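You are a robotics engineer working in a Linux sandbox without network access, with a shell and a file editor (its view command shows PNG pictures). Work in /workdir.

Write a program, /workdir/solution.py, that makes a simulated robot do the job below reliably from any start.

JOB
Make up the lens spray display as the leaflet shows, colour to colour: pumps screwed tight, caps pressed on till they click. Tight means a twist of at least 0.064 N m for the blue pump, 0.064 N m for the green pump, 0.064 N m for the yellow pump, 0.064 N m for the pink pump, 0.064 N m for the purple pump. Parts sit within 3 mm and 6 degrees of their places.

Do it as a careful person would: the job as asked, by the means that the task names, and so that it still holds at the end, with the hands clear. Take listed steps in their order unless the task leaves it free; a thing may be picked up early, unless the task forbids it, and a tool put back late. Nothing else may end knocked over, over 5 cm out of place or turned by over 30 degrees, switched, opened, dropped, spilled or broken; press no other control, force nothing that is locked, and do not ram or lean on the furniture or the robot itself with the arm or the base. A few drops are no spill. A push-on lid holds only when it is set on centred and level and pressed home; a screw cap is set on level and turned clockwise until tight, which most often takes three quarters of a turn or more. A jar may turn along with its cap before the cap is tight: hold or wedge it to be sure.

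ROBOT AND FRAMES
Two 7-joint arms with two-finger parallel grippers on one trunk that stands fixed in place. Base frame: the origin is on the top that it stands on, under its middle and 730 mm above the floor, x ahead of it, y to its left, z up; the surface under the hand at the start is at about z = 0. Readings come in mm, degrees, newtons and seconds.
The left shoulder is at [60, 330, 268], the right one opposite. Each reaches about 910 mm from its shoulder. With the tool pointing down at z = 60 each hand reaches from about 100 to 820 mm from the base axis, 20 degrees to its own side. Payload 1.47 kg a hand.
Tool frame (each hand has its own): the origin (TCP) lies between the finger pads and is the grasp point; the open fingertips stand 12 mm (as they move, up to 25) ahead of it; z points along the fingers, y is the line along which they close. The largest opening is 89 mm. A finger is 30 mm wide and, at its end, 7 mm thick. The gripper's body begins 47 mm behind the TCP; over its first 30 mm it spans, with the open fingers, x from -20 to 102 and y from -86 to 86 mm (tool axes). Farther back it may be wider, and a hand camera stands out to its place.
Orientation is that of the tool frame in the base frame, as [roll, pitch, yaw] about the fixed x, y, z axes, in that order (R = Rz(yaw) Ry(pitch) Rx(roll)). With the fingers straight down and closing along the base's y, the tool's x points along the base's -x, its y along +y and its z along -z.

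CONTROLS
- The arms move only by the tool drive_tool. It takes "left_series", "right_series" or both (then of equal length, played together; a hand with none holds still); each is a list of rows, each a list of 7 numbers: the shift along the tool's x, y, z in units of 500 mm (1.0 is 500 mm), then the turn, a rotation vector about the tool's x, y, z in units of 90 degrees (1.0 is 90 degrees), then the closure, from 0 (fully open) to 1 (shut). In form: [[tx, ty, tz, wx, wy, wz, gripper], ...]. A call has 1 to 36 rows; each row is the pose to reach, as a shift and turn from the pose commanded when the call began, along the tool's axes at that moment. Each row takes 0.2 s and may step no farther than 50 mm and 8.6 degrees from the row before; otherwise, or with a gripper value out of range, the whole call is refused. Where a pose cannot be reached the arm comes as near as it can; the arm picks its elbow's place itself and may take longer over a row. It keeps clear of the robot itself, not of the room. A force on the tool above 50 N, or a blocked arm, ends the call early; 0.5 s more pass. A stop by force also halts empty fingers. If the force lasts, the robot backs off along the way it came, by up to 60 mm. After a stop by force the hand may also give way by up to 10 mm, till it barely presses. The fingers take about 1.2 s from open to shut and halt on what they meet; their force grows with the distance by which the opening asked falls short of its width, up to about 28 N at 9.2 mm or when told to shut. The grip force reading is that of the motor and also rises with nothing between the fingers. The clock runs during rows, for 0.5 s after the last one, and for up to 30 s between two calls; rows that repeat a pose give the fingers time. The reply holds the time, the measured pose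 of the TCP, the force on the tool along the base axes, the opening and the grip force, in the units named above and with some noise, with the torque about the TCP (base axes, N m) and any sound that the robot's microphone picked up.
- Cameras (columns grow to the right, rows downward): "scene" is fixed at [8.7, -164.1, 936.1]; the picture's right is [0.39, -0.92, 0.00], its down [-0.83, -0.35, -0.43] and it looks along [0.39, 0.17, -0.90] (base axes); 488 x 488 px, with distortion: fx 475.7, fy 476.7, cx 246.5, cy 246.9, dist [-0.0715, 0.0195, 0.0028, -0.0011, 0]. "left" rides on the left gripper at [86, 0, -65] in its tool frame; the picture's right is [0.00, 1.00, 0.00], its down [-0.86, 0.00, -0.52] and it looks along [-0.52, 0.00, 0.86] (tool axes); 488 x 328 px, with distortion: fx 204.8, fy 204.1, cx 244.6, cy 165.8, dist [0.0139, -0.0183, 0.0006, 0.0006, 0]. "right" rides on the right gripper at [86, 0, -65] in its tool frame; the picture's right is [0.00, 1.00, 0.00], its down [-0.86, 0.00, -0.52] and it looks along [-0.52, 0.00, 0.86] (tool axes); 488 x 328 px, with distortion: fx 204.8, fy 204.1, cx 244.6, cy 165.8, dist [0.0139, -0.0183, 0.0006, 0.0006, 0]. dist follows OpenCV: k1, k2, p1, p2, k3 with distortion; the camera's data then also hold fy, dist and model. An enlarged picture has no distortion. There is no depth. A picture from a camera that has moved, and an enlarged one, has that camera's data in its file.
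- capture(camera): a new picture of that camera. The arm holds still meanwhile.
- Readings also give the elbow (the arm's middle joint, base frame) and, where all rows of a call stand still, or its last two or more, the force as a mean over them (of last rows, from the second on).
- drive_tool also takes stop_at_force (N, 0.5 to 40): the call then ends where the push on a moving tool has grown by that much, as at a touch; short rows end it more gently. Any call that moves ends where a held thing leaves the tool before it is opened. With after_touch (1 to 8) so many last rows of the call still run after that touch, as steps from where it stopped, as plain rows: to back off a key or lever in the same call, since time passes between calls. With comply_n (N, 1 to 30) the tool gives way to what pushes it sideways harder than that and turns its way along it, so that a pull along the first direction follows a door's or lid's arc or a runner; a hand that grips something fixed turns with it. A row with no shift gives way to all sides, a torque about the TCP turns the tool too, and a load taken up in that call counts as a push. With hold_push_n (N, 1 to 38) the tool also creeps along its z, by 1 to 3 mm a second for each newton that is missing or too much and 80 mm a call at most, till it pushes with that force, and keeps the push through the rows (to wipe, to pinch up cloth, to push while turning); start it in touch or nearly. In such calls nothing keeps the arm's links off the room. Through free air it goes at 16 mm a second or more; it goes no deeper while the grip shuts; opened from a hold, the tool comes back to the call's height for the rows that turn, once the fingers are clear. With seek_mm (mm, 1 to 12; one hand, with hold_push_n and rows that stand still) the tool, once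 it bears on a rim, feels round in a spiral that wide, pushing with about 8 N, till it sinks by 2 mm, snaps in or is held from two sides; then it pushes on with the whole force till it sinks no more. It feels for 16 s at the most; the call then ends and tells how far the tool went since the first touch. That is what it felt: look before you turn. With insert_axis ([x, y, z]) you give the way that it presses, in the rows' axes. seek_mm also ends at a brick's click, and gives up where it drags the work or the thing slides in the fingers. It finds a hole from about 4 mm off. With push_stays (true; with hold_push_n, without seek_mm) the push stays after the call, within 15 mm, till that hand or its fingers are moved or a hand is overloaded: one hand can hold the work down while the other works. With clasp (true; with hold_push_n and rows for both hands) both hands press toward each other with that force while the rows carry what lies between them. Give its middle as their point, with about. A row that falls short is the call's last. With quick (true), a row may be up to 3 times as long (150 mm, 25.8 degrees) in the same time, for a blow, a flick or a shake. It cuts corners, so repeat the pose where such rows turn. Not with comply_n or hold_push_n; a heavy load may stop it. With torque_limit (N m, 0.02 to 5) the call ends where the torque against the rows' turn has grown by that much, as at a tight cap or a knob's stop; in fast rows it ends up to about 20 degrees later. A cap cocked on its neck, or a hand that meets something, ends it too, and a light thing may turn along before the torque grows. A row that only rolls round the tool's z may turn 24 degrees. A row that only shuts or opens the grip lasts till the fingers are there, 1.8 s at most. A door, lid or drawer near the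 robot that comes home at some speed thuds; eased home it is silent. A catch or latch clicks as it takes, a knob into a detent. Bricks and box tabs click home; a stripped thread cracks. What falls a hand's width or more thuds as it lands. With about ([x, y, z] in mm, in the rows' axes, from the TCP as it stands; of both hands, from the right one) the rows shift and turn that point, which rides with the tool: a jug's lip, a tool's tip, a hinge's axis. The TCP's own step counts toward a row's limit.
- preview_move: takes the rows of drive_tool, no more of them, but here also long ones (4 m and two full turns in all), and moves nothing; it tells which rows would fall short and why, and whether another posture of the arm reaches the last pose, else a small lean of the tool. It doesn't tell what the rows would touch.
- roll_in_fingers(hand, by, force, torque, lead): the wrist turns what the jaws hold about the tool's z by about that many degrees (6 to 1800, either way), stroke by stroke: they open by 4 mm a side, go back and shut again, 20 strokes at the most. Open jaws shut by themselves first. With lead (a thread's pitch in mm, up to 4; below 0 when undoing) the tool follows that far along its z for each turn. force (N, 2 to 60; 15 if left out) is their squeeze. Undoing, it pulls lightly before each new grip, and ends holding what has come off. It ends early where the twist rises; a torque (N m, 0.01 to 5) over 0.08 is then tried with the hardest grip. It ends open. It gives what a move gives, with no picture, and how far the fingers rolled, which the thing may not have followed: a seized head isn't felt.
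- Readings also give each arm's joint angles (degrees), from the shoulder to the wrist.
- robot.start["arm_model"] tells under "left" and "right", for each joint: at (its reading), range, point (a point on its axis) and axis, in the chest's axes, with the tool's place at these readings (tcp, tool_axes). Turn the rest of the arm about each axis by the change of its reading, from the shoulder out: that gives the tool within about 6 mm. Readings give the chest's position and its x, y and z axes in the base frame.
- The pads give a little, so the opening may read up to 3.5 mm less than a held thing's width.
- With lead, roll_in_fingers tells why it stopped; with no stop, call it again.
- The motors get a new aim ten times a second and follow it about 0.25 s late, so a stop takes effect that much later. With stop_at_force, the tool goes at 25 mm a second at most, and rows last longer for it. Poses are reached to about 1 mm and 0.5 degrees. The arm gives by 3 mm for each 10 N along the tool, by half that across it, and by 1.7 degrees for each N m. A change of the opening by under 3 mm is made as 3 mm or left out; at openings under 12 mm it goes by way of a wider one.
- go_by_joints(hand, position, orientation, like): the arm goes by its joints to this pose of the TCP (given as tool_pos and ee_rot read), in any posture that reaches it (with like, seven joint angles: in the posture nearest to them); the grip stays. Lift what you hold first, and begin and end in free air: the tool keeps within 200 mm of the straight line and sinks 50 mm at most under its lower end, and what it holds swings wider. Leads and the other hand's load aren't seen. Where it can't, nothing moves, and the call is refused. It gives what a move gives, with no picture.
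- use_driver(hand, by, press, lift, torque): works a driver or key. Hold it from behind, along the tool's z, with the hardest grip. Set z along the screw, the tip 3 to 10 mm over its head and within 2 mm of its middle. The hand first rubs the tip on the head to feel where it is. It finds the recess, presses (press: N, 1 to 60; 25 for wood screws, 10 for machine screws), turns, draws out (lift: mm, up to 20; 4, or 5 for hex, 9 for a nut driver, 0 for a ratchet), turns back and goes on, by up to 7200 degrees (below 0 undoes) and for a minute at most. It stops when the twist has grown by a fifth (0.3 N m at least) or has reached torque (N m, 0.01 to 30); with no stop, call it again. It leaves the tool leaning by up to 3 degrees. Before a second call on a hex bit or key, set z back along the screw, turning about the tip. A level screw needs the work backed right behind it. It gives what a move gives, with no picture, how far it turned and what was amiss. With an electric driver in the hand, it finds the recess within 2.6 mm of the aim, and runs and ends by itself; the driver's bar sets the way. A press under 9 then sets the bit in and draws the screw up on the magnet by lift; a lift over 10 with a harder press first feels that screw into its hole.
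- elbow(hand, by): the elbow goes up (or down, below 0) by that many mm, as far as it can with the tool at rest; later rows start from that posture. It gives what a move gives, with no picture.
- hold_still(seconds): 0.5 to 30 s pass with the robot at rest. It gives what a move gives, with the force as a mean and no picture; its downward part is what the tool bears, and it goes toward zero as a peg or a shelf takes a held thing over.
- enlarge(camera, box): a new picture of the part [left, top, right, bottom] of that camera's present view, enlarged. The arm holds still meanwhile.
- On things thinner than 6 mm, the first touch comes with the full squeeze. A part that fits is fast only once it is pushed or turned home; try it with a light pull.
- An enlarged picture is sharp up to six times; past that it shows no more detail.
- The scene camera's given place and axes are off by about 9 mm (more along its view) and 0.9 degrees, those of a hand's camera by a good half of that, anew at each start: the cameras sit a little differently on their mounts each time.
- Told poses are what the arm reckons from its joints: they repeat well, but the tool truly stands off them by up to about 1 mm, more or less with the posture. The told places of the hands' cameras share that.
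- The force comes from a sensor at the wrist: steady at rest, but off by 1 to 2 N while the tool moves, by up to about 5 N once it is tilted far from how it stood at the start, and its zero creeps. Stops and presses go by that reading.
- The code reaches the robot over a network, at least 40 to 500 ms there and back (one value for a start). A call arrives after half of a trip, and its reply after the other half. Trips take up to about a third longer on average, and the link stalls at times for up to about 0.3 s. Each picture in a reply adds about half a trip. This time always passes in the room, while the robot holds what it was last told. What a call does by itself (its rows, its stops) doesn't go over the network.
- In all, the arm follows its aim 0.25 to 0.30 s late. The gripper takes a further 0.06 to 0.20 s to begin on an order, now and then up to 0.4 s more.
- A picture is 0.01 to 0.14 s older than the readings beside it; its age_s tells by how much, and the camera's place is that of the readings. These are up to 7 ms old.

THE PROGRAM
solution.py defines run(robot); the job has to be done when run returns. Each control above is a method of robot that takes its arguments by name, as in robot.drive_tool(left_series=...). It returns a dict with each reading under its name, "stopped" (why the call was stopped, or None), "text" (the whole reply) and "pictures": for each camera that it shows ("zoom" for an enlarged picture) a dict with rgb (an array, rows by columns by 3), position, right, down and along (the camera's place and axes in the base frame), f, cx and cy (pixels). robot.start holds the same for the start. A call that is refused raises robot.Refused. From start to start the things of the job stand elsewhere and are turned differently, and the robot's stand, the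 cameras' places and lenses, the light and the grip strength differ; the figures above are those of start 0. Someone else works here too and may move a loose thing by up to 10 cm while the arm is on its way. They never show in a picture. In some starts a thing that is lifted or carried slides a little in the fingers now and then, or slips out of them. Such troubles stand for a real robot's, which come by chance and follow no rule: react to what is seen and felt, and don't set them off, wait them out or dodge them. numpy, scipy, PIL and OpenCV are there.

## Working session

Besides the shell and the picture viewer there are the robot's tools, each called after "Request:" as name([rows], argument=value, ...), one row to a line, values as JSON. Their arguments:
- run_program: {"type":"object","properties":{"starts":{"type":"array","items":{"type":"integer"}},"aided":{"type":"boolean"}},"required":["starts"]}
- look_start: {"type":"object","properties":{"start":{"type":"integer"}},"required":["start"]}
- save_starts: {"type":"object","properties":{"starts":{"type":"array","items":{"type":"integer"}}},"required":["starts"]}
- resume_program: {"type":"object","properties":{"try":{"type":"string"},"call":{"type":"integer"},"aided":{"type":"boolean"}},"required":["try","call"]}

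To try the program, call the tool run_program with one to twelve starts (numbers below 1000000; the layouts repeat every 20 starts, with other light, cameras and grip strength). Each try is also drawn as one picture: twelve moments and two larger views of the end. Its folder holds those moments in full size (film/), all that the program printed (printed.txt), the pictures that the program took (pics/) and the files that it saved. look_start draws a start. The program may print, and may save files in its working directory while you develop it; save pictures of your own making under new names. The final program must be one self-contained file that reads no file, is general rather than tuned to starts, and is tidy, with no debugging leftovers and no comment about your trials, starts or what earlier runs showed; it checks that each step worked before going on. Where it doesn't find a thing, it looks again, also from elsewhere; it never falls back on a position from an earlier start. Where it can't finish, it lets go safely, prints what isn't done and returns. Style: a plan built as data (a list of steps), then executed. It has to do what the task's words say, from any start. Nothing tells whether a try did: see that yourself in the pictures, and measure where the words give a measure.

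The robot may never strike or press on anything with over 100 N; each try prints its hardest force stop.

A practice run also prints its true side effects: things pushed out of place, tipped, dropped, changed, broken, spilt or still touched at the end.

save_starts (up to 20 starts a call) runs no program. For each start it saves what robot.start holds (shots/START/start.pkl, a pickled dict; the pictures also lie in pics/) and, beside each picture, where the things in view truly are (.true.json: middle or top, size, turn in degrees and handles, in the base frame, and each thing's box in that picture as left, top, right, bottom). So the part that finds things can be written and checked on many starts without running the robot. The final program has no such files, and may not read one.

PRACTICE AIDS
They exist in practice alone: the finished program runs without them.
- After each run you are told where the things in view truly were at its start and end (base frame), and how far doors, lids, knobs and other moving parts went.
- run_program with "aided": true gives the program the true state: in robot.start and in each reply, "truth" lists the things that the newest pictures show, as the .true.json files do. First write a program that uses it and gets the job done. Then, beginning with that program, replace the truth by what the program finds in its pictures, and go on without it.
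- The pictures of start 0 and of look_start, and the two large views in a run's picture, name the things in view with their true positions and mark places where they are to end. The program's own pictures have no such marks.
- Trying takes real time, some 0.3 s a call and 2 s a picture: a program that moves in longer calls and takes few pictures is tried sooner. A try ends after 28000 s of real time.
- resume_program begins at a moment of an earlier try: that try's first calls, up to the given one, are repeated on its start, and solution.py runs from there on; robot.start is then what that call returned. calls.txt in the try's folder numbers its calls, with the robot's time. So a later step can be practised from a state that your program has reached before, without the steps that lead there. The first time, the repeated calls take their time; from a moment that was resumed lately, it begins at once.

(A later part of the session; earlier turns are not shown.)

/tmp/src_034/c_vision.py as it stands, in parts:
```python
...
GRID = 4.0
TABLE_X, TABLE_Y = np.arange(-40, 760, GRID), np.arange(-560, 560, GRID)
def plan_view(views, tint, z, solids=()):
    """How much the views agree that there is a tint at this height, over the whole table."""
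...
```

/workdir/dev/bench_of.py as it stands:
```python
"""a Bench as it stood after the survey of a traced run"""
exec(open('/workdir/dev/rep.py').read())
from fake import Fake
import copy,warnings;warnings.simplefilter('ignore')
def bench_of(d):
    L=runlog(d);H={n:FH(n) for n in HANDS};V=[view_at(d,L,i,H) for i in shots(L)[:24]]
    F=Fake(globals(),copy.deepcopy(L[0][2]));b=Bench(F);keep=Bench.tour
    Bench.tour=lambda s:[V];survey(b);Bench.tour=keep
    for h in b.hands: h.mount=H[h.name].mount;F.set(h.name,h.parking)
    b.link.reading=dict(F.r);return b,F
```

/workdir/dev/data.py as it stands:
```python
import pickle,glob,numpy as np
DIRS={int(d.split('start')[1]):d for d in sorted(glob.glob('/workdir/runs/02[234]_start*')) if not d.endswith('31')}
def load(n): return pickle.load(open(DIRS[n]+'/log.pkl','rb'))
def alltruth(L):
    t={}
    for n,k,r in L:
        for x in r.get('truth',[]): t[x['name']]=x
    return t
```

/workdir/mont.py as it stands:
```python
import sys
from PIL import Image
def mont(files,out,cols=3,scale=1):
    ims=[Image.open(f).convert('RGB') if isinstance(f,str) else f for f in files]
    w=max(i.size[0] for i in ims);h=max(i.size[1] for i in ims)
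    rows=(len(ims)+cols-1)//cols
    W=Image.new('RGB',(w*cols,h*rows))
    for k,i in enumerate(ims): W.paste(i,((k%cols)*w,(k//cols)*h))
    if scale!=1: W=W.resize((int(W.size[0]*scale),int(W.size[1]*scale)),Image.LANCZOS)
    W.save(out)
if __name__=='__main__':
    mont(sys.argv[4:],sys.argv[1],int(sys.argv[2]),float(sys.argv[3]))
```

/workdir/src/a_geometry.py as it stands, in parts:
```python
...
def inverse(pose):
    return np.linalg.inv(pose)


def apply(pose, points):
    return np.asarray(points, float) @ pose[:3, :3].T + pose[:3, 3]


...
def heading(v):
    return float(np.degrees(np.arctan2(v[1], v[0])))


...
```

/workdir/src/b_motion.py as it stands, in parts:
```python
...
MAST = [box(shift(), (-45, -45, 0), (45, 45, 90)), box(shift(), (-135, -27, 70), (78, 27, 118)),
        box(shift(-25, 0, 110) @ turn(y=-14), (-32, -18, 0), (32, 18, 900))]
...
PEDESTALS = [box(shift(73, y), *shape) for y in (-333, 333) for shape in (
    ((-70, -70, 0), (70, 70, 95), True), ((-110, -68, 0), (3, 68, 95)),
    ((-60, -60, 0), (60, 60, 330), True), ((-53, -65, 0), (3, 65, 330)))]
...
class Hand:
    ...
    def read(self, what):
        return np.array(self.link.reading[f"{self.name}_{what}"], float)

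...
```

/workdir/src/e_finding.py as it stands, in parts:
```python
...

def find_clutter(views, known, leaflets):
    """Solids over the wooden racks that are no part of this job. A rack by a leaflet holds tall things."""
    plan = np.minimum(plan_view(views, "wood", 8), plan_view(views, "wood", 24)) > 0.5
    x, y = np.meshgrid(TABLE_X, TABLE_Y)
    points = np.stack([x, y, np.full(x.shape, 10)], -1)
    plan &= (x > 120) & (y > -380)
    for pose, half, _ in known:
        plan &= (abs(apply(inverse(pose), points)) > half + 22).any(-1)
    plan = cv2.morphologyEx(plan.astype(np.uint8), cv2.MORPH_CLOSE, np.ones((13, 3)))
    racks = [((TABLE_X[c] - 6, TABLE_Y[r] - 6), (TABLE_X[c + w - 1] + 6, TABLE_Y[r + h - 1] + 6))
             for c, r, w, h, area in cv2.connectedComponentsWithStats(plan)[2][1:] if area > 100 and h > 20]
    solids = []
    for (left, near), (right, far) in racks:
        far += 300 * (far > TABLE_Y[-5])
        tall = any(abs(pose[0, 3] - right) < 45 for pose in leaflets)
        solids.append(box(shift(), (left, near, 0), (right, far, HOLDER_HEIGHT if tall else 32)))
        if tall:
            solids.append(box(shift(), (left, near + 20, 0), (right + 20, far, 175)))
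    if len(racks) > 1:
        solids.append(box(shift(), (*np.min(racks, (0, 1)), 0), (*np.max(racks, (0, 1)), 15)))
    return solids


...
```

```bash
cd /workdir && cat dev/rep.py | head -40; cat > /tmp/t1.py <<'E'
exec(open('/workdir/dev/bench_of.py').read())
b,F=bench_of('/workdir/runs/038_start101')
np.set_printoptions(precision=1,suppress=True,linewidth=200)
for pose,half,r in b.fixtures[len(MAST+PEDESTALS):]:
    print(pose[:3,3],half,round(heading(pose[:,0]),1),r)
for t in b.things: print(t,t.pose[:3,3] if t.pose is not None else None,t.lost)
E
cd dev && python3 /tmp/t1.py
```

```text
"""views of a traced run (rgb from the PNGs), cameras calibrated as in the run"""
exec(open('/workdir/dev/off.py').read())
import os
def runlog(d):
    L=pickle.load(open(f'/workdir/runs/{d}/log.pkl','rb'))
    return L
def view_at(d,L,i,H):
    """i: call number (1-based)"""
    a,k,r=L[i];last=next(L[j][2] for j in range(i,-1,-1) if not isinstance(L[j][2],str) and 'left_tool_pos' in L[j][2])
    h=H[k['camera']];h.set(last);name,p=list(r['pictures'].items())[0]
    allf=sorted([f for f in glob.glob(f'/workdir/runs/{d}/pics/*.png') if not os.path.basename(f).startswith('000')],key=lambda f:int(os.path.basename(f).split('_')[0]))
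    n=sum(len(x[2].get('pictures',{})) for x in L[1:i] if not isinstance(x[2],str))
    fs=[allf[n]];assert fs[0].endswith(name+'.png'),(fs,name)
    p=dict(p,rgb=np.array(Image.open(fs[0]).convert('RGB')))
    v=View(p,h,NO_ARM);v.box=k.get('box');v.i=i;v.truth={t['name']:t for t in r.get('truth',[])};return v
def shots(L): return [i for i,(a,k,r) in enumerate(L) if a in('capture','enlarge') and not isinstance(r,str) and k['camera']!='scene']
def opened(d):
    L=runlog(d);H={n:FH(n) for n in HANDS};c=f'/tmp/cal_{d}.pkl'
    if os.path.exists(c):
        m,blk=pickle.load(open(c,'rb'))
        for n in H: H[n].mount,H[n].cast=m[n]
    else:
        V=[view_at(d,L,i,H) for i in shots(L)[:24]]
        blk=calibrate(V);pickle.dump(({n:(H[n].mount,H[n].cast) for n in H},blk),open(c,'wb'))
    return L,H,blkTraceback (most recent call last):
  File "/tmp/t1.py", line 2, in <module>
    b,F=bench_of('/workdir/runs/038_start101')
        ~~~~~~~~^^^^^^^^^^^^^^^^^^^^^^^^^^^^^^
  File "<string>", line 6, in bench_of
  File "<string>", line 5, in runlog
FileNotFoundError: [Errno 2] No such file or directory: '/workdir/runs//workdir/runs/038_start101/log.pkl'
```

```bash
cd /workdir && cat dev/pics.py; ls runs/038_start101/pics | head -40
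```

```text
"""usage: pics.py run call... : montage of the pictures taken at (or first after) these calls"""
exec(open('/workdir/dev/rep.py').read())
d=sys.argv[1];L=runlog(d)
allf=sorted([f for f in glob.glob(f'/workdir/runs/{d}/pics/*.png') if not os.path.basename(f).startswith('000')],key=lambda f:int(os.path.basename(f).split('_')[0]))
ims=[]
for c in map(int,sys.argv[2:]):
    i=[j for j in shots(L) if j>=c][0]
    n=sum(len(x[2].get('pictures',{})) for x in L[1:i] if not isinstance(x[2],str))
    im=np.array(Image.open(allf[n]).convert('RGB').resize((488,328)));im=(255*(im/255)**.8).astype(np.uint8)
    cv2.putText(im,str(i),(4,18),0,.6,(255,0,0),2);ims.append(Image.fromarray(im))
mont(ims,'/tmp/m.png',3)
000_left.json
000_left.png
000_right.json
000_right.png
000_scene.json
000_scene.png
006_left.json
006_left.png
007_zoom.json
007_zoom.png
008_zoom.json
008_zoom.png
011_left.json
011_left.png
012_zoom.json
012_zoom.png
013_zoom.json
013_zoom.png
016_left.json
016_left.png
017_zoom.json
017_zoom.png
018_zoom.json
018_zoom.png
021_left.json
021_left.png
022_zoom.json
022_zoom.png
023_zoom.json
023_zoom.png
026_right.json
026_right.png
027_zoom.json
027_zoom.png
028_zoom.json
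028_zoom.png
031_right.json
031_right.png
032_zoom.json
032_zoom.png
```

```bash
cd /workdir && sed -i "s#/workdir/runs/038#038#" /tmp/t1.py && cd dev && python3 /tmp/t1.py; cd ..; python3 dev/pics.py 038_start101 6 7 8 11 16 21 26 31 32
```

```text
[664.5  79.5 132.1] [210.  148.5   4. ] -89.7 False
[698.3  79.7  20. ] [210.   81.5  20. ] -89.7 False
[728.3  79.9  75. ] [210.   51.5  75. ] -89.7 False
[655.5 625.1 132.1] [210.  148.5   4. ] -90.0 False
[689.3 625.1  20. ] [210.   81.5  20. ] -90.0 False
[719.3 625.1  75. ] [210.   51.5  75. ] -90.0 False
[452.  44.  16.] [14. 66. 16.] 0.0 False
[456. 616.  16.] [ 26. 246.  16.] 0.0 False
[256. 622.  16.] [ 26. 240.  16.] 0.0 False
[532. 650.  28.] [ 26. 212.  28.] 0.0 False
[542.  660.   87.5] [ 36.  202.   87.5] 0.0 False
[394.  270.    7.5] [164.  292.    7.5] 0.0 False
block [379.7  20.2  -0.5] False
holder [504.9  20.1  -0. ] False
card [ 362.8 -201.4    3. ] False
stand [ 362.8 -201.4    0. ] False
blue bottle [190.9 122.4  -0. ] False
green bottle [530.6 355.2  -0. ] False
yellow bottle [462.5 189.8   0. ] False
pink bottle [303.8 271.8  -0. ] False
purple bottle [129.  252.1   0. ] False
blue pump None True
green pump [ 466.9 -271.3   11.4] False
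yellow pump [459.3 -86.5  11.4] False
pink pump [281.2 -56.1  11.4] False
purple pump [ 244.8 -128.7   11.4] False
blue cap [189.2  42.6  -0. ] False
green cap [457.4 -37.3  -0. ] False
yellow cap [ 378.3 -135.7   -0. ] False
pink cap [305.4 110.6  -0. ] False
purple cap [331.5 216.3  -0. ] False
```

View /tmp/m.png

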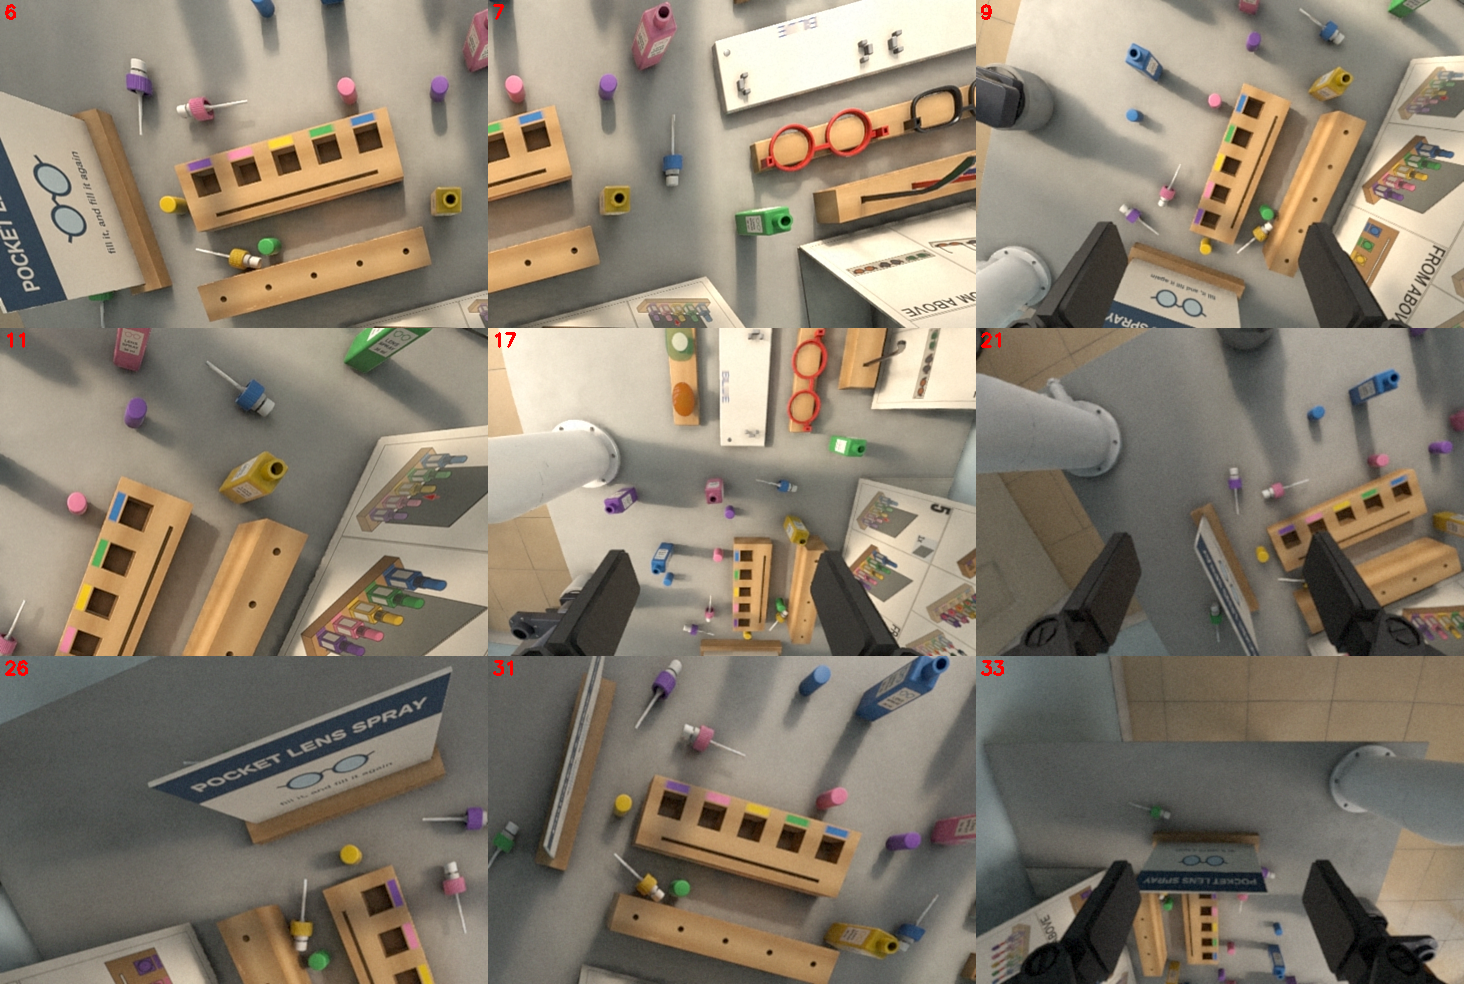

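```bash
cd /workdir && cat src/c_vision.py | sed -n 1,400p | grep -n "def plan_view" -A42; cat dev/off.py; ls runs | grep -E "^03[348]|^02[5-9]|^03[0-2]" | tr '\n' ' '
```

```text
274:def plan_view(views, tint, z, solids=()):
275-    """How much the views agree that there is a tint at this height, over the whole table."""
276-    points = np.stack(np.meshgrid(TABLE_X, TABLE_Y, [z]), -1).reshape(-1, 3)
277-    total, weight = np.zeros(len(points)), np.zeros(len(points))
278-    for view in views:
279-        seen = view.sees(points, solids)
280-        local = apply(inverse(view.pose), points[seen])
281-        worth = (view.focal / norm(local)) ** 2 * ((view.pose[2, 3] - z) / norm(local)) ** 2
282-        total[seen] += worth * view.layers[(LAYERS.index(tint), *view.cells(view.pixels(local)))]
283-        weight[seen] += worth
284-    return (total / (weight + 0.02)).reshape(len(TABLE_Y), -1).astype(np.float32)
285-
286-
287-def spots(plan, length, width, count, rim=10):
288-    """The level poses at which an oblong of this size stands out most in a plan view."""
289-    span = np.arange(-(n := int((length / 2 + width / 2 + rim) / GRID)), n + 1) * GRID
290-    x, y = np.meshgrid(span, span)
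291-    yaws = np.arange(0, 180, 180 if length == width else 4)
292-    scores = []
293-    for angle in np.radians(yaws):
294-        out = np.maximum(abs(x * np.cos(angle) + y * np.sin(angle)) - length / 2,
295-                         abs(y * np.cos(angle) - x * np.sin(angle)) - width / 2)
296-        inner, outer = out <= 0, (out > 0) & (out <= rim)
297-        scores.append(cv2.filter2D(plan, -1, inner / inner.sum() - 0.6 * outer / outer.sum()))
298-    best = np.max(scores, 0)
299-    rows, columns = np.nonzero((best == cv2.dilate(best, np.ones((7, 7)))) & (best > 0.05))
300-    order = np.argsort(-best[rows, columns])[:count]
301-    yaw = yaws[np.argmax(scores, 0)]
302-    return [flat(TABLE_X[c], TABLE_Y[r], yaw[r, c]) for r, c in zip(rows[order], columns[order])]
"""offline helpers: exec the sources, build views from logs"""
import sys,glob,time;sys.path[:0]=['/workdir/dev','/workdir']
for f in sorted(glob.glob('/workdir/src/[a-z]_*.py')): exec(compile(open(f).read(),f,'exec'))
from data import *
from mont import mont
from PIL import Image
np.set_printoptions(precision=2,suppress=True,linewidth=200)
class FH:
    def __init__(s,name): s.name=name;s.mount=None;s.cast=None
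    def set(s,r):
        s.pose=shift(*r[s.name+'_tool_pos']);s.pose[:3,:3]=Rotation.from_euler('xyz',r[s.name+'_ee_rot'],degrees=True).as_matrix();s.width=r[s.name+'_gripper_width']
def views_of(L,H=None):
    H=H or {n:FH(n) for n in HANDS};out=[];last=None
    for i,(a,k,r) in enumerate(L):
        if 'left_tool_pos' in r: last=r
        if a in('capture','enlarge') and k['camera']!='scene':
            h=H[k['camera']];h.set(last);v=View(list(r['pictures'].values())[0],h,NO_ARM);v.box=k.get('box');v.i=i;v.truth={t['name']:t for t in r.get('truth',[])};out.append(v)
    return H,out
def draw(v,items,scale=2,solids=(),reach=None,gain=1.3):
    im=np.clip(255*(v.rgb/255)**(1/gain),0,255).astype(np.uint8);im[v.blind,0]=np.minimum(im[v.blind,0].astype(int)+25,255)
    im=cv2.resize(im,None,fx=scale,fy=scale,interpolation=cv2.INTER_CUBIC)
    for e,p in items:
        _,i,loc,out=e.shown(v,p[None],solids)
        for u,o in zip(v.pixels(loc),out):
            a=(u+.5)*scale-.5;cv2.line(im,tuple((a*16).astype(int).tolist()),tuple(((a+o*2.5)*16).astype(int).tolist()),(255,0,0),1,cv2.LINE_AA,4)
    return Image.fromarray(im)
def tpose(t): return flat(t['centre'][0],t['centre'][1],t['yaw'])

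def survey_views(n):
    L=load(n);H,V=views_of(L);T=alltruth(L);cal=pickle.load(open('/tmp/cal.pkl','rb'))[n]
    for k in H:H[k].mount=cal[0][k]
    for v in V:v.mask()
    return H,V,T,cal[1]
def crop(v,items,X,half,size=300,solids=(),gain=1.3):
    l=apply(inverse(v.pose),X);u=v.pixels(l);r=half*v.focal/l[2];k=size/2/r
    M=np.array([[k,0,size/2-k*u[0]],[0,k,size/2-k*u[1]]])
    im=np.clip(255*(v.rgb/255)**(1/gain),0,255).astype(np.uint8);im[v.blind,0]=np.minimum(im[v.blind,0].astype(int)+25,255)
    im=cv2.warpAffine(im,M,(size,size),flags=cv2.INTER_CUBIC)
    for e,p in items:
        _,i,loc,out=e.shown(v,p[None],solids)
        for a,o in zip(v.pixels(loc)@M[:,:2].T+M[:,2],out):
            cv2.line(im,tuple((a*16).astype(int).tolist()),tuple(((a+o*2)*16).astype(int).tolist()),(255,0,0),1,cv2.LINE_AA,4)
    return Image.fromarray(im)
def bestview(V,X,k=0):
    c=[v for v in V if v.sees(np.array([X])).all()]
    return sorted(c,key=lambda v:-v.focal/norm(v.pose[:3,3]-X))[min(k,len(c)-1)]
025_start26 026_start20 026_start22 026_start25 026_start30 027_start40 027_start41 027_start42 027_start43 027_start44 027_start45 027_start46 027_start47 027_start48 027_start49 027_start50 027_start51 028_start2 029_start2 030_start52 030_start53 030_start54 030_start55 030_start56 030_start57 030_start58 030_start59 030_start60 030_start61 030_start62 030_start63 031_start53 031_start55 031_start56 031_start62 031_start64 031_start65 031_start66 031_start67 031_start68 031_start69 031_start70 031_start71 032_start53 032_start55 032_start56 032_start62 032_start65 032_start67 032_start69 032_start70 033_start72 033_start73 033_start74 033_start75 033_start76 033_start77 033_start78 033_start79 033_start80 033_start81 033_start82 033_start83 034_start84 034_start85 034_start86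 034_start87 034_start88 034_start89 034_start90 034_start91 034_start92 034_start93 034_start94 034_start97 038_start100 038_start101 038_start102 038_start103 038_start108 038_start111 038_start117 038_start131 038_start95 038_start96 038_start98 038_start99 
```

```bash
cd /workdir && cat > dev/clut_cache.py <<'E'
exec(open('/workdir/dev/bench_of.py').read())
from multiprocessing import Pool
class Done(Exception): pass
def one(d):
    out=f'/tmp/clut_{d}.pkl'
    if os.path.exists(out): return
    def fc(views,known,leaflets):
        hid=[s for s in known]
        pickle.dump(dict(p8=plan_view(views,'wood',8),p24=plan_view(views,'wood',24),
            h8=plan_view(views,'wood',8,hid),h24=plan_view(views,'wood',24,hid),known=known,leaflets=leaflets),open(out,'wb'));raise Done
    globals()['find_clutter']=fc
    try: bench_of(d)
    except Done: pass
    except Exception as e: print(d,repr(e))
ds=sorted(os.path.basename(p) for p in glob.glob('/workdir/runs/03[0348]_*')+glob.glob('/workdir/runs/027_*')+glob.glob('/workdir/runs/031_start6[4-9]')+glob.glob('/workdir/runs/031_start7*'))
with Pool(2) as p: p.map(one,ds[::-1],1)
print('ok',len(ds))
E
cd dev && time OMP_NUM_THREADS=1 OPENBLAS_NUM_THREADS=1 python3 clut_cache.py
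```

```text
ok 68
real	6m7.673s
user	11m42.308s
sys	0m14.155s
```

```bash
cd /workdir && cat > dev/clut_show.py <<'E'
exec(open('/workdir/dev/off.py').read())
import os
ims=[]
fs=sorted(glob.glob('/tmp/clut_*.pkl'),key=lambda f:(int(f.split('start')[1][:-4])%20,f))
for f in fs:
    D=pickle.load(open(f,'rb'));raw=np.minimum(D['p8'],D['p24']);plan=raw>0.5
    x,y=np.meshgrid(TABLE_X,TABLE_Y);points=np.stack([x,y,np.full(x.shape,10)],-1)
    plan&=(x>120)&(y>-380)
    for pose,half,_ in D['known']: plan&=(abs(apply(inverse(pose),points))>half+22).any(-1)
    plan=cv2.morphologyEx(plan.astype(np.uint8),cv2.MORPH_CLOSE,np.ones((13,3)))
    st=cv2.connectedComponentsWithStats(plan)[2][1:]
    n=int(f.split('start')[1][:-4])
    print(n%20,n,[(int(TABLE_X[c]),int(TABLE_X[c+w-1]),int(TABLE_Y[r]),int(TABLE_Y[r+h-1]),int(a),'*'*int(a>100 and h>20)) for c,r,w,h,a in st if a>40])
print(GRID,TABLE_X[[0,-1]],TABLE_Y[[0,-1]])
E
python3 dev/clut_show.py
```

```text
0 40 [(436, 472, 276, 556, 585, '*'), (236, 276, 292, 556, 589, '*'), (512, 552, 344, 556, 569, '*')]
0 60 [(436, 476, 276, 556, 624, '*'), (232, 276, 292, 556, 643, '*'), (512, 552, 344, 556, 593, '*')]
0 80 [(436, 472, 276, 556, 602, '*'), (236, 276, 292, 556, 588, '*'), (512, 552, 344, 556, 592, '*')]
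0 100 [(436, 492, 272, 556, 745, '*'), (236, 276, 292, 556, 588, '*'), (512, 564, 340, 556, 690, '*')]
1 41 [(436, 472, 376, 556, 398, '*'), (232, 276, 388, 556, 346, '*'), (512, 552, 448, 556, 308, '*')]
1 61 [(436, 472, 376, 556, 379, '*'), (240, 276, 388, 524, 248, '*'), (512, 560, 448, 556, 319, '*')]
1 81 [(436, 476, 376, 556, 407, '*'), (236, 276, 388, 556, 326, '*'), (512, 552, 444, 556, 316, '*')]
1 101 [(444, 460, -16, 104, 139, '*'), (436, 476, 376, 556, 418, '*'), (236, 276, 388, 556, 323, '*'), (512, 552, 444, 556, 309, '*')]
2 42 [(388, 424, 328, 556, 505, '*'), (188, 228, 340, 524, 366, '*'), (464, 504, 396, 556, 444, '*')]
2 62 [(388, 444, 328, 556, 642, '*'), (188, 228, 340, 524, 377, '*'), (460, 504, 396, 556, 458, '*')]
2 82 [(388, 424, 328, 556, 505, '*'), (188, 228, 340, 556, 390, '*'), (464, 504, 396, 556, 450, '*')]
2 102 [(388, 424, 328, 556, 518, '*'), (188, 228, 340, 528, 382, '*'), (460, 504, 396, 556, 460, '*')]
3 43 [(388, 428, 376, 556, 406, '*'), (188, 228, 388, 556, 337, '*'), (464, 504, 444, 556, 316, '*')]
3 63 [(388, 424, 376, 556, 401, '*'), (188, 228, 384, 556, 350, '*'), (464, 504, 444, 556, 317, '*')]
3 83 [(388, 424, 376, 556, 390, '*'), (184, 228, 388, 556, 350, '*'), (464, 504, 448, 556, 308, '*')]
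3 103 [(388, 424, 376, 556, 393, '*'), (188, 228, 388, 556, 296, '*'), (464, 504, 448, 556, 308, '*')]
4 44 [(388, 432, 376, 556, 414, '*'), (184, 228, 388, 556, 352, '*'), (464, 504, 444, 556, 309, '*')]
4 64 [(388, 424, 376, 556, 389, '*'), (184, 228, 388, 556, 343, '*'), (464, 504, 448, 556, 308, '*')]
4 84 [(388, 424, 376, 556, 395, '*'), (184, 228, 384, 556, 352, '*'), (464, 504, 444, 556, 311, '*')]
5 45 [(436, 472, 376, 556, 393, '*'), (236, 276, 388, 556, 300, '*'), (512, 552, 448, 556, 299, '*')]
5 65 [(436, 472, 376, 556, 393, '*'), (240, 276, 388, 516, 244, '*'), (512, 552, 444, 556, 306, '*')]
5 85 [(436, 476, 376, 556, 402, '*'), (232, 276, 388, 556, 349, '*'), (512, 552, 444, 556, 316, '*')]
6 46 [(388, 424, 376, 556, 395, '*'), (184, 228, 388, 556, 354, '*'), (464, 504, 448, 556, 295, '*')]
6 66 [(388, 424, 376, 556, 399, '*'), (184, 228, 388, 556, 342, '*'), (464, 504, 448, 556, 308, '*')]
6 86 [(388, 428, 380, 556, 393, '*'), (184, 228, 388, 556, 336, '*'), (464, 504, 448, 556, 301, '*')]
7 47 [(436, 476, 376, 556, 418, '*'), (232, 276, 388, 556, 328, '*'), (512, 552, 444, 556, 310, '*')]
7 67 [(436, 472, 376, 556, 401, '*'), (232, 276, 388, 556, 340, '*'), (512, 552, 444, 556, 317, '*')]
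7 87 [(436, 476, 376, 556, 406, '*'), (236, 276, 388, 556, 337, '*'), (512, 552, 444, 556, 310, '*')]
8 48 [(436, 472, 376, 556, 401, '*'), (236, 276, 388, 556, 338, '*'), (512, 552, 444, 556, 301, '*')]
8 68 [(436, 472, 376, 556, 400, '*'), (232, 276, 388, 556, 336, '*'), (512, 552, 448, 556, 308, '*')]
8 88 [(436, 476, 376, 556, 404, '*'), (232, 276, 388, 556, 366, '*'), (508, 552, 444, 556, 311, '*')]
8 108 [(436, 472, 376, 556, 362, '*'), (236, 276, 388, 556, 335, '*'), (516, 552, 448, 556, 280, '*')]
9 49 [(384, 424, 376, 556, 398, '*'), (184, 228, 388, 556, 378, '*'), (460, 504, 448, 556, 298, '*')]
9 69 [(388, 424, 376, 556, 402, '*'), (184, 228, 388, 556, 366, '*'), (460, 504, 444, 556, 292, '*')]
9 89 [(388, 424, 376, 556, 395, '*'), (188, 228, 388, 556, 321, '*'), (464, 504, 448, 556, 301, '*')]
10 50 [(436, 468, 276, 556, 578, '*'), (236, 276, 292, 556, 578, '*'), (512, 552, 344, 556, 590, '*')]
10 70 [(436, 472, 276, 556, 596, '*'), (232, 276, 292, 556, 581, '*'), (512, 552, 344, 556, 592, '*')]
10 90 [(436, 472, 276, 556, 621, '*'), (236, 276, 292, 556, 629, '*'), (512, 552, 344, 556, 593, '*')]
11 51 [(336, 376, 376, 556, 398, '*'), (136, 180, 388, 556, 261, '*'), (412, 452, 448, 556, 302, '*')]
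11 71 [(340, 376, 376, 556, 403, '*'), (140, 180, 388, 556, 282, '*'), (416, 452, 444, 556, 289, '*')]
11 91 [(336, 452, 376, 556, 916, '*'), (136, 180, 384, 556, 290, '*')]
11 111 [(336, 452, 376, 556, 832, '*'), (136, 180, 388, 556, 257, '*')]
11 131 [(336, 372, 376, 556, 427, '*'), (140, 176, 384, 556, 262, '*'), (412, 452, 444, 556, 309, '*')]
12 52 [(436, 472, 272, 556, 640, '*'), (232, 276, 292, 556, 661, '*'), (512, 552, 344, 556, 593, '*')]
12 72 [(436, 472, 276, 556, 614, '*'), (236, 276, 292, 556, 588, '*'), (512, 552, 344, 556, 592, '*')]
12 92 [(436, 468, 276, 556, 579, '*'), (236, 276, 292, 556, 572, '*'), (512, 552, 344, 556, 557, '*')]
13 53 [(436, 476, 376, 556, 407, '*'), (236, 276, 388, 556, 340, '*'), (512, 552, 444, 556, 309, '*')]
13 73 [(436, 484, 376, 556, 434, '*'), (236, 276, 388, 556, 321, '*'), (512, 556, 444, 556, 331, '*')]
13 93 [(436, 552, 376, 556, 923, '*'), (232, 276, 388, 556, 382, '*')]
14 54 [(436, 472, 276, 556, 590, '*'), (236, 276, 292, 556, 594, '*'), (512, 552, 344, 556, 569, '*')]
14 74 [(436, 472, 276, 556, 583, '*'), (236, 276, 292, 556, 608, '*'), (512, 552, 344, 556, 562, '*')]
14 94 [(436, 472, 276, 556, 582, '*'), (236, 276, 292, 556, 595, '*'), (512, 552, 340, 556, 596, '*')]
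15 55 [(436, 472, 276, 556, 619, '*'), (232, 276, 292, 556, 639, '*'), (512, 552, 344, 556, 593, '*')]
15 75 [(436, 472, 272, 556, 593, '*'), (236, 276, 292, 556, 575, '*'), (512, 552, 340, 556, 598, '*')]
15 95 [(436, 472, 276, 556, 586, '*'), (236, 276, 292, 556, 594, '*'), (512, 552, 344, 556, 560, '*')]
16 56 [(388, 436, 376, 556, 424, '*'), (184, 228, 388, 556, 356, '*'), (460, 504, 448, 556, 316, '*')]
16 76 [(388, 424, 376, 556, 396, '*'), (188, 228, 388, 556, 345, '*'), (464, 504, 444, 556, 310, '*')]
16 96 [(388, 428, 376, 556, 442, '*'), (188, 228, 388, 556, 339, '*'), (464, 504, 448, 556, 298, '*')]
17 57 [(436, 476, 276, 556, 613, '*'), (232, 276, 292, 556, 632, '*'), (512, 564, 344, 556, 686, '*')]
17 77 [(436, 488, 276, 556, 655, '*'), (232, 276, 292, 556, 632, '*'), (512, 552, 344, 556, 590, '*')]
17 97 [(436, 472, 276, 556, 579, '*'), (236, 276, 292, 556, 574, '*'), (512, 552, 344, 556, 582, '*')]
17 117 [(436, 472, 276, 556, 595, '*'), (236, 276, 292, 556, 591, '*'), (512, 552, 344, 556, 564, '*')]
18 58 [(436, 560, 376, 556, 987, '*'), (236, 280, 388, 556, 315, '*')]
18 78 [(436, 472, 376, 556, 386, '*'), (236, 276, 388, 556, 338, '*'), (512, 552, 444, 556, 296, '*')]
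18 98 [(436, 476, 376, 556, 407, '*'), (232, 276, 388, 556, 330, '*'), (512, 552, 444, 556, 316, '*')]
19 59 [(436, 472, 324, 556, 506, '*'), (236, 276, 340, 524, 377, '*'), (512, 552, 396, 556, 450, '*')]
19 79 [(436, 472, 324, 556, 516, '*'), (236, 276, 340, 556, 378, '*'), (512, 552, 396, 556, 450, '*')]
19 99 [(436, 484, 324, 556, 552, '*'), (236, 276, 340, 556, 408, '*'), (512, 552, 396, 556, 448, '*')]
4.0 [-40. 756.] [-560.  556.]
```

```bash
cd /workdir && sh dev/tr.sh 038_start131 90 165 230; echo ------; sh dev/tr.sh 038_start111 88 125 230; echo; grep -n "PEDESTALS" -B3 -A6 src/b_motion.py src/d_models.py src/a_geometry.py | head -60
```

```text
  92  197.6   refind block 0.79 2 [ 0.1  0.7  0.   0.  -0.  -0. ]  
  92  197.6   sight [ 0.3 -0.1  0.7 -0.  -0.   0. ]
  92  197.6   offset yellow bottle 0.78 0.98 None None
  92  197.6 STEP seat bottle (pink bottle) 1
  92  197.6 TAKE pink bottle left lean 30 30 at [ 46.3 238.3  -0. ]
  97  204.3   refind pink bottle 0.86 2 [ 1.2  0.4 -0.   0.  -0.   2.1]  
  98  209.3     l drive f5 [ 35.5 226.3 106.9] w 37.20 F [ 0.   0.1 -0.1] M [-0.01, -0.01, -0.01] ["left hand out of reach, approached as far as the arm can: row 4 (row 4: the arm would meet the robot's body; short by 11.0 mm and 
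  98  209.3 !! seat bottle (pink bottle) : the hand did not get down to the pink bottle
  98  209.3 recover
  99  211.3 search ['pink bottle']
 101  213.7 REFUSED go_by_joints was refused: it found no way there; nothing moved
 110  228.8 STEP seat bottle (purple bottle) 1
 110  228.8 TAKE purple bottle left lean 20 20 at [ 88.4 160.8  -0. ]
 114  234.9   refind purple bottle 0.81 2 [-0.6 -1.2 -0.  -0.   0.   0.7]  
 115  241.4     l drive f5 [ 87.7 155.2  69.6] w 51.70 F [-0.1  0.2 -0.3] M [0.0, -0.02, -0.01] []
 116  243.3   gripped 27.90 [-0.1 -0.  -0.3 -0.  -0.  -0. ]
 120  251.6   refind block 0.63 1 [ 0.6 -0.3 -0.   0.   0.  -0.1]  
 120  251.6   sight [-0.6  0.2 -0.8  0.1  0.1  0. ]
 121  256.4     l drive f4 [285.6 -39.2 107.6] w 27.90 F [-0.1  0.2 -0.4] M [-0.03, -0.02, 0.0] []
 123  256.4   refind block 0.80 2 [-0.1  0.2 -0.  -0.   0.  -0.1]  
 123  256.4   sight [-0.1  0.1 -0.3 -0.   0.  -0. ]
 124  260.0     l drive f3 [285.  -38.3  96. ] w 27.90 F [-0.5 -0.3 -1. ] M [-0.1, -0.05, 0.01] ["st 7: force; 
 125  263.5     l drive f7 [285.1 -38.6  77.8] w 27.90 F [-0.7 -0.2  0.3] M [-0.15, 0.01, 0.0] ["st 12: force; 
 129  267.0   refind block 0.70 2 [-0.6 -0.  -0.  -0.  -0.  -0. ]  
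 129  267.0   sight [ 0.2 -0.1 -0.7 -0.2 -0.3 -0.1]
 129  267.0   offset purple bottle 0.63 -0.78 None None
 129  267.0 STEP seat bottle (pink bottle) 2
 129  267.0 TAKE pink bottle left lean 40 40 at [ 46.1 238.5  -0. ]
 134  276.5   refind pink bottle 0.69 2 [ 0.1 -0.3  0.   0.  -0.  -1.3]  
 135  281.8     l drive f5 [ 32.1 223.3  99.9] w 40.30 F [-0.6  0.4 -0.1] M [-0.02, -0.09, -0.06] ["left hand out of reach, approached as far as the arm can: row 4 (row 4: the arm would meet the robot's body; short by 5.0 mm and 0
 135  281.8 !! seat bottle (pink bottle) : the hand did not get down to the pink bottle
 135  281.8 recover
 136  283.5 search ['pink bottle']
 138  285.5 REFUSED go_by_joints was refused: it found no way there; nothing moved
 148  296.3 STEP seat bottle (pink bottle) 3
 148  296.3 TAKE pink bottle left lean 40 40 at [ 45.7 237.9  -0. ]
 152  307.5   refind pink bottle 0.69 2 [ 0.7 -0.2  0.   0.   0.   1.8]  
 153  313.9     l drive f5 [ 61.9 223.3  68.5] w 36.80 F [-0.2  0.1 -0.6] M [0.02, 0.01, 0.0] []
 154  315.6   gripped 27.90 [-0.8  0.   0.8  0.   0.   0. ]
 157  320.0   refind block 0.57 1 [ 1.1 -0.3 -0.   0.  -0.   0.2]  
 157  320.0   sight [-0.1  0.1 -0.5  0.  -0.  -0. ]
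 157  320.0   watch purple cap 0.38 1 [0. 0. 0. 0. 0. 0.]  
 158  325.0     l drive f4 [306.5   6.6 105. ] w 27.90 F [ 0.   0.6 -0.5] M [-0.06, 0.02, 0.05] []
 160  325.0   refind block 0.65 2 [-0.4 -0.  -0.  -0.  -0.   0.1]  
 160  325.0   sight [-0.5 -0.1 -1.  -0.2  0.2 -0. ]
 161  330.3     l drive f3 [308.6   6.3  77.3] w 27.90 F [-0.1  0.   0.4] M [-0.01, 0.04, 0.0] ["st 15: force; 
 165  333.6   refind block 0.62 2 [-0.1  0.5 -0.  -0.   0.   0.1]  
 165  333.6   sight [-0.1 -0.1 -0.4 -0.1  0.   0. ]
 165  333.6   offset pink bottle 0.60 2.49 None None
 165  333.6 STEP fit pump (blue pump) 1
 165  333.6 !! fit pump (blue pump) : the blue pump is hard to get at
 165  333.6 recover
 165  333.6 STEP fit pump (green pump) 1
 165  333.6 TAKE green pump right lean 50 40 at [ 382.2 -312.3   11.4]
------
  88  197.7   refind block 0.78 2 [-0.   0.5 -0.   0.   0.   0.1]  
  88  197.7   sight [ 0.1  0.1 -0.3  0.1  0.  -0. ]
  88  197.7   offset yellow bottle 0.80 1.42 None None
  88  197.7 STEP seat bottle (pink bottle) 1
  88  197.7 TAKE pink bottle left lean 40 40 at [ 44.8 239.3   0. ]
  93  204.3   refind pink bottle 0.68 2 [ 1.1 -2.2  0.  -0.   0.   0.4]  
  94  210.6     l drive f5 [ 32.  222.4  70. ] w 37.20 F [-0.1 -0.1  0.5] M [-0.03, 0.01, -0.01] []
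  95  212.3   gripped 28.10 [-0.2  0.  -0.7 -0.   0.   0. ]
 100  224.5   refind block 0.64 1 [-0.7 -0.9 -0.  -0.  -0.  -0.2]  
 100  224.5   sight [-0.1  0.  -0.6 -0.  -0.1 -0. ]
 101  229.3     l drive f4 [308.9   7.5 107.2] w 28.10 F [-0.1  0.1 -0.1] M [-0.02, -0.02, 0.01] []
 103  229.3   refind block 0.83 2 [-0.2  0.6 -0.  -0.   0.   0.1]  
 103  229.3   sight [-0.2 -0.  -0.6 -0.1 -0.  -0. ]
 104  233.0     l drive f3 [309.1   7.5  96.8] w 28.10 F [-0.2 -0.3  0.2] M [-0.02, -0.04, 0.01] ["st 7: force; 
 105  234.5     l drive f7 [309.2   7.2  96.3] w 28.10 F [-0.5 -0.3 -0.6] M [-0.01, -0.02, 0.0] ["st 3: force; 
 106  254.0     l drive {'hold_push_n': 5, 'seek_mm': 3} [304.1   8.   77.6] w 28.10 F [-1.7  2.7  5. ] M [0.18, 0.13, -0.04] ['the left tool went since the first touch: [-5.1, 0.9, -0.1]']
 107  255.3     l drive f3 [304.1   7.7  77.6] w 28.10 F [-1.4  1.7  2.2] M [0.07, 0.06, -0.04] ["st 2: force; 
 111  258.4   refind block 0.66 2 [-1.1 -6.3 -0.  -0.  -0.  -0. ]  
 111  258.4   sight [-0.1 -0.1 -0.8 -0.1 -0.   0. ]
 111  258.4   offset pink bottle 0.60 1.94 None None
 111  258.4 STEP seat bottle (purple bottle) 1
 111  258.4 TAKE purple bottle left lean 20 20 at [ 87.7 160.8  -0. ]
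 115  264.9   refind purple bottle 0.81 2 [ 0.7 -0.8 -0.  -0.  -0.   0.9]  
 116  271.2     l drive f5 [ 89.1 155.8  70.4] w 52.00 F [ 0.1 -0.1  0.1] M [0.01, 0.01, 0.0] []
 117  272.9   gripped 28.10 [ 0.3 -0.  -1.  -0.  -0.  -0. ]
 121  283.2   refind block 0.66 1 [ 0.   0.3 -0.  -0.   0.   0.1]  
 121  283.2   sight [-0.1 -0.1 -0.2 -0.1  0.1  0. ]
 122  287.9     l drive f4 [279.4 -44.9 108.7] w 28.10 F [-0.1 -0.6 -0.1] M [0.07, -0.02, 0.0] []
 124  287.9   refind block 0.74 2 [ 0.2  0.1  0.  -0.   0.  -0.1]  
 124  287.9   sight [-0.2 -0.1  0.6 -0.1  0.2  0. ]
 125  291.5     l drive f3 [280.1 -46.1  96.9] w 28.10 F [-0.2 -0.1  0.4] M [-0.01, -0.02, -0.01] ["st 7: force; 

src/b_motion.py-19-MAST = [box(shift(), (-45, -45, 0), (45, 45, 90)), box(shift(), (-135, -27, 70), (78, 27, 118)),
src/b_motion.py-20-        box(shift(-25, 0, 110) @ turn(y=-14), (-32, -18, 0), (32, 18, 900))]
src/b_motion.py-21-# The arms' pedestals, as wide as the robot takes them to be when it keeps clear of itself.
src/b_motion.py:22:PEDESTALS = [box(shift(73, y), *shape) for y in (-333, 333) for shape in (
src/b_motion.py-23-    ((-70, -70, 0), (70, 70, 95), True), ((-110, -68, 0), (3, 68, 95)),
src/b_motion.py-24-    ((-60, -60, 0), (60, 60, 330), True), ((-53, -65, 0), (3, 65, 330)))]
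src/b_motion.py-25-WRIST = np.array([[0, 0, -150, 54.0]])
src/b_motion.py-26-NO_ARM = np.array([[0, 0, 5000, 1.0]])
src/b_motion.py-27-
src/b_motion.py-28-
```

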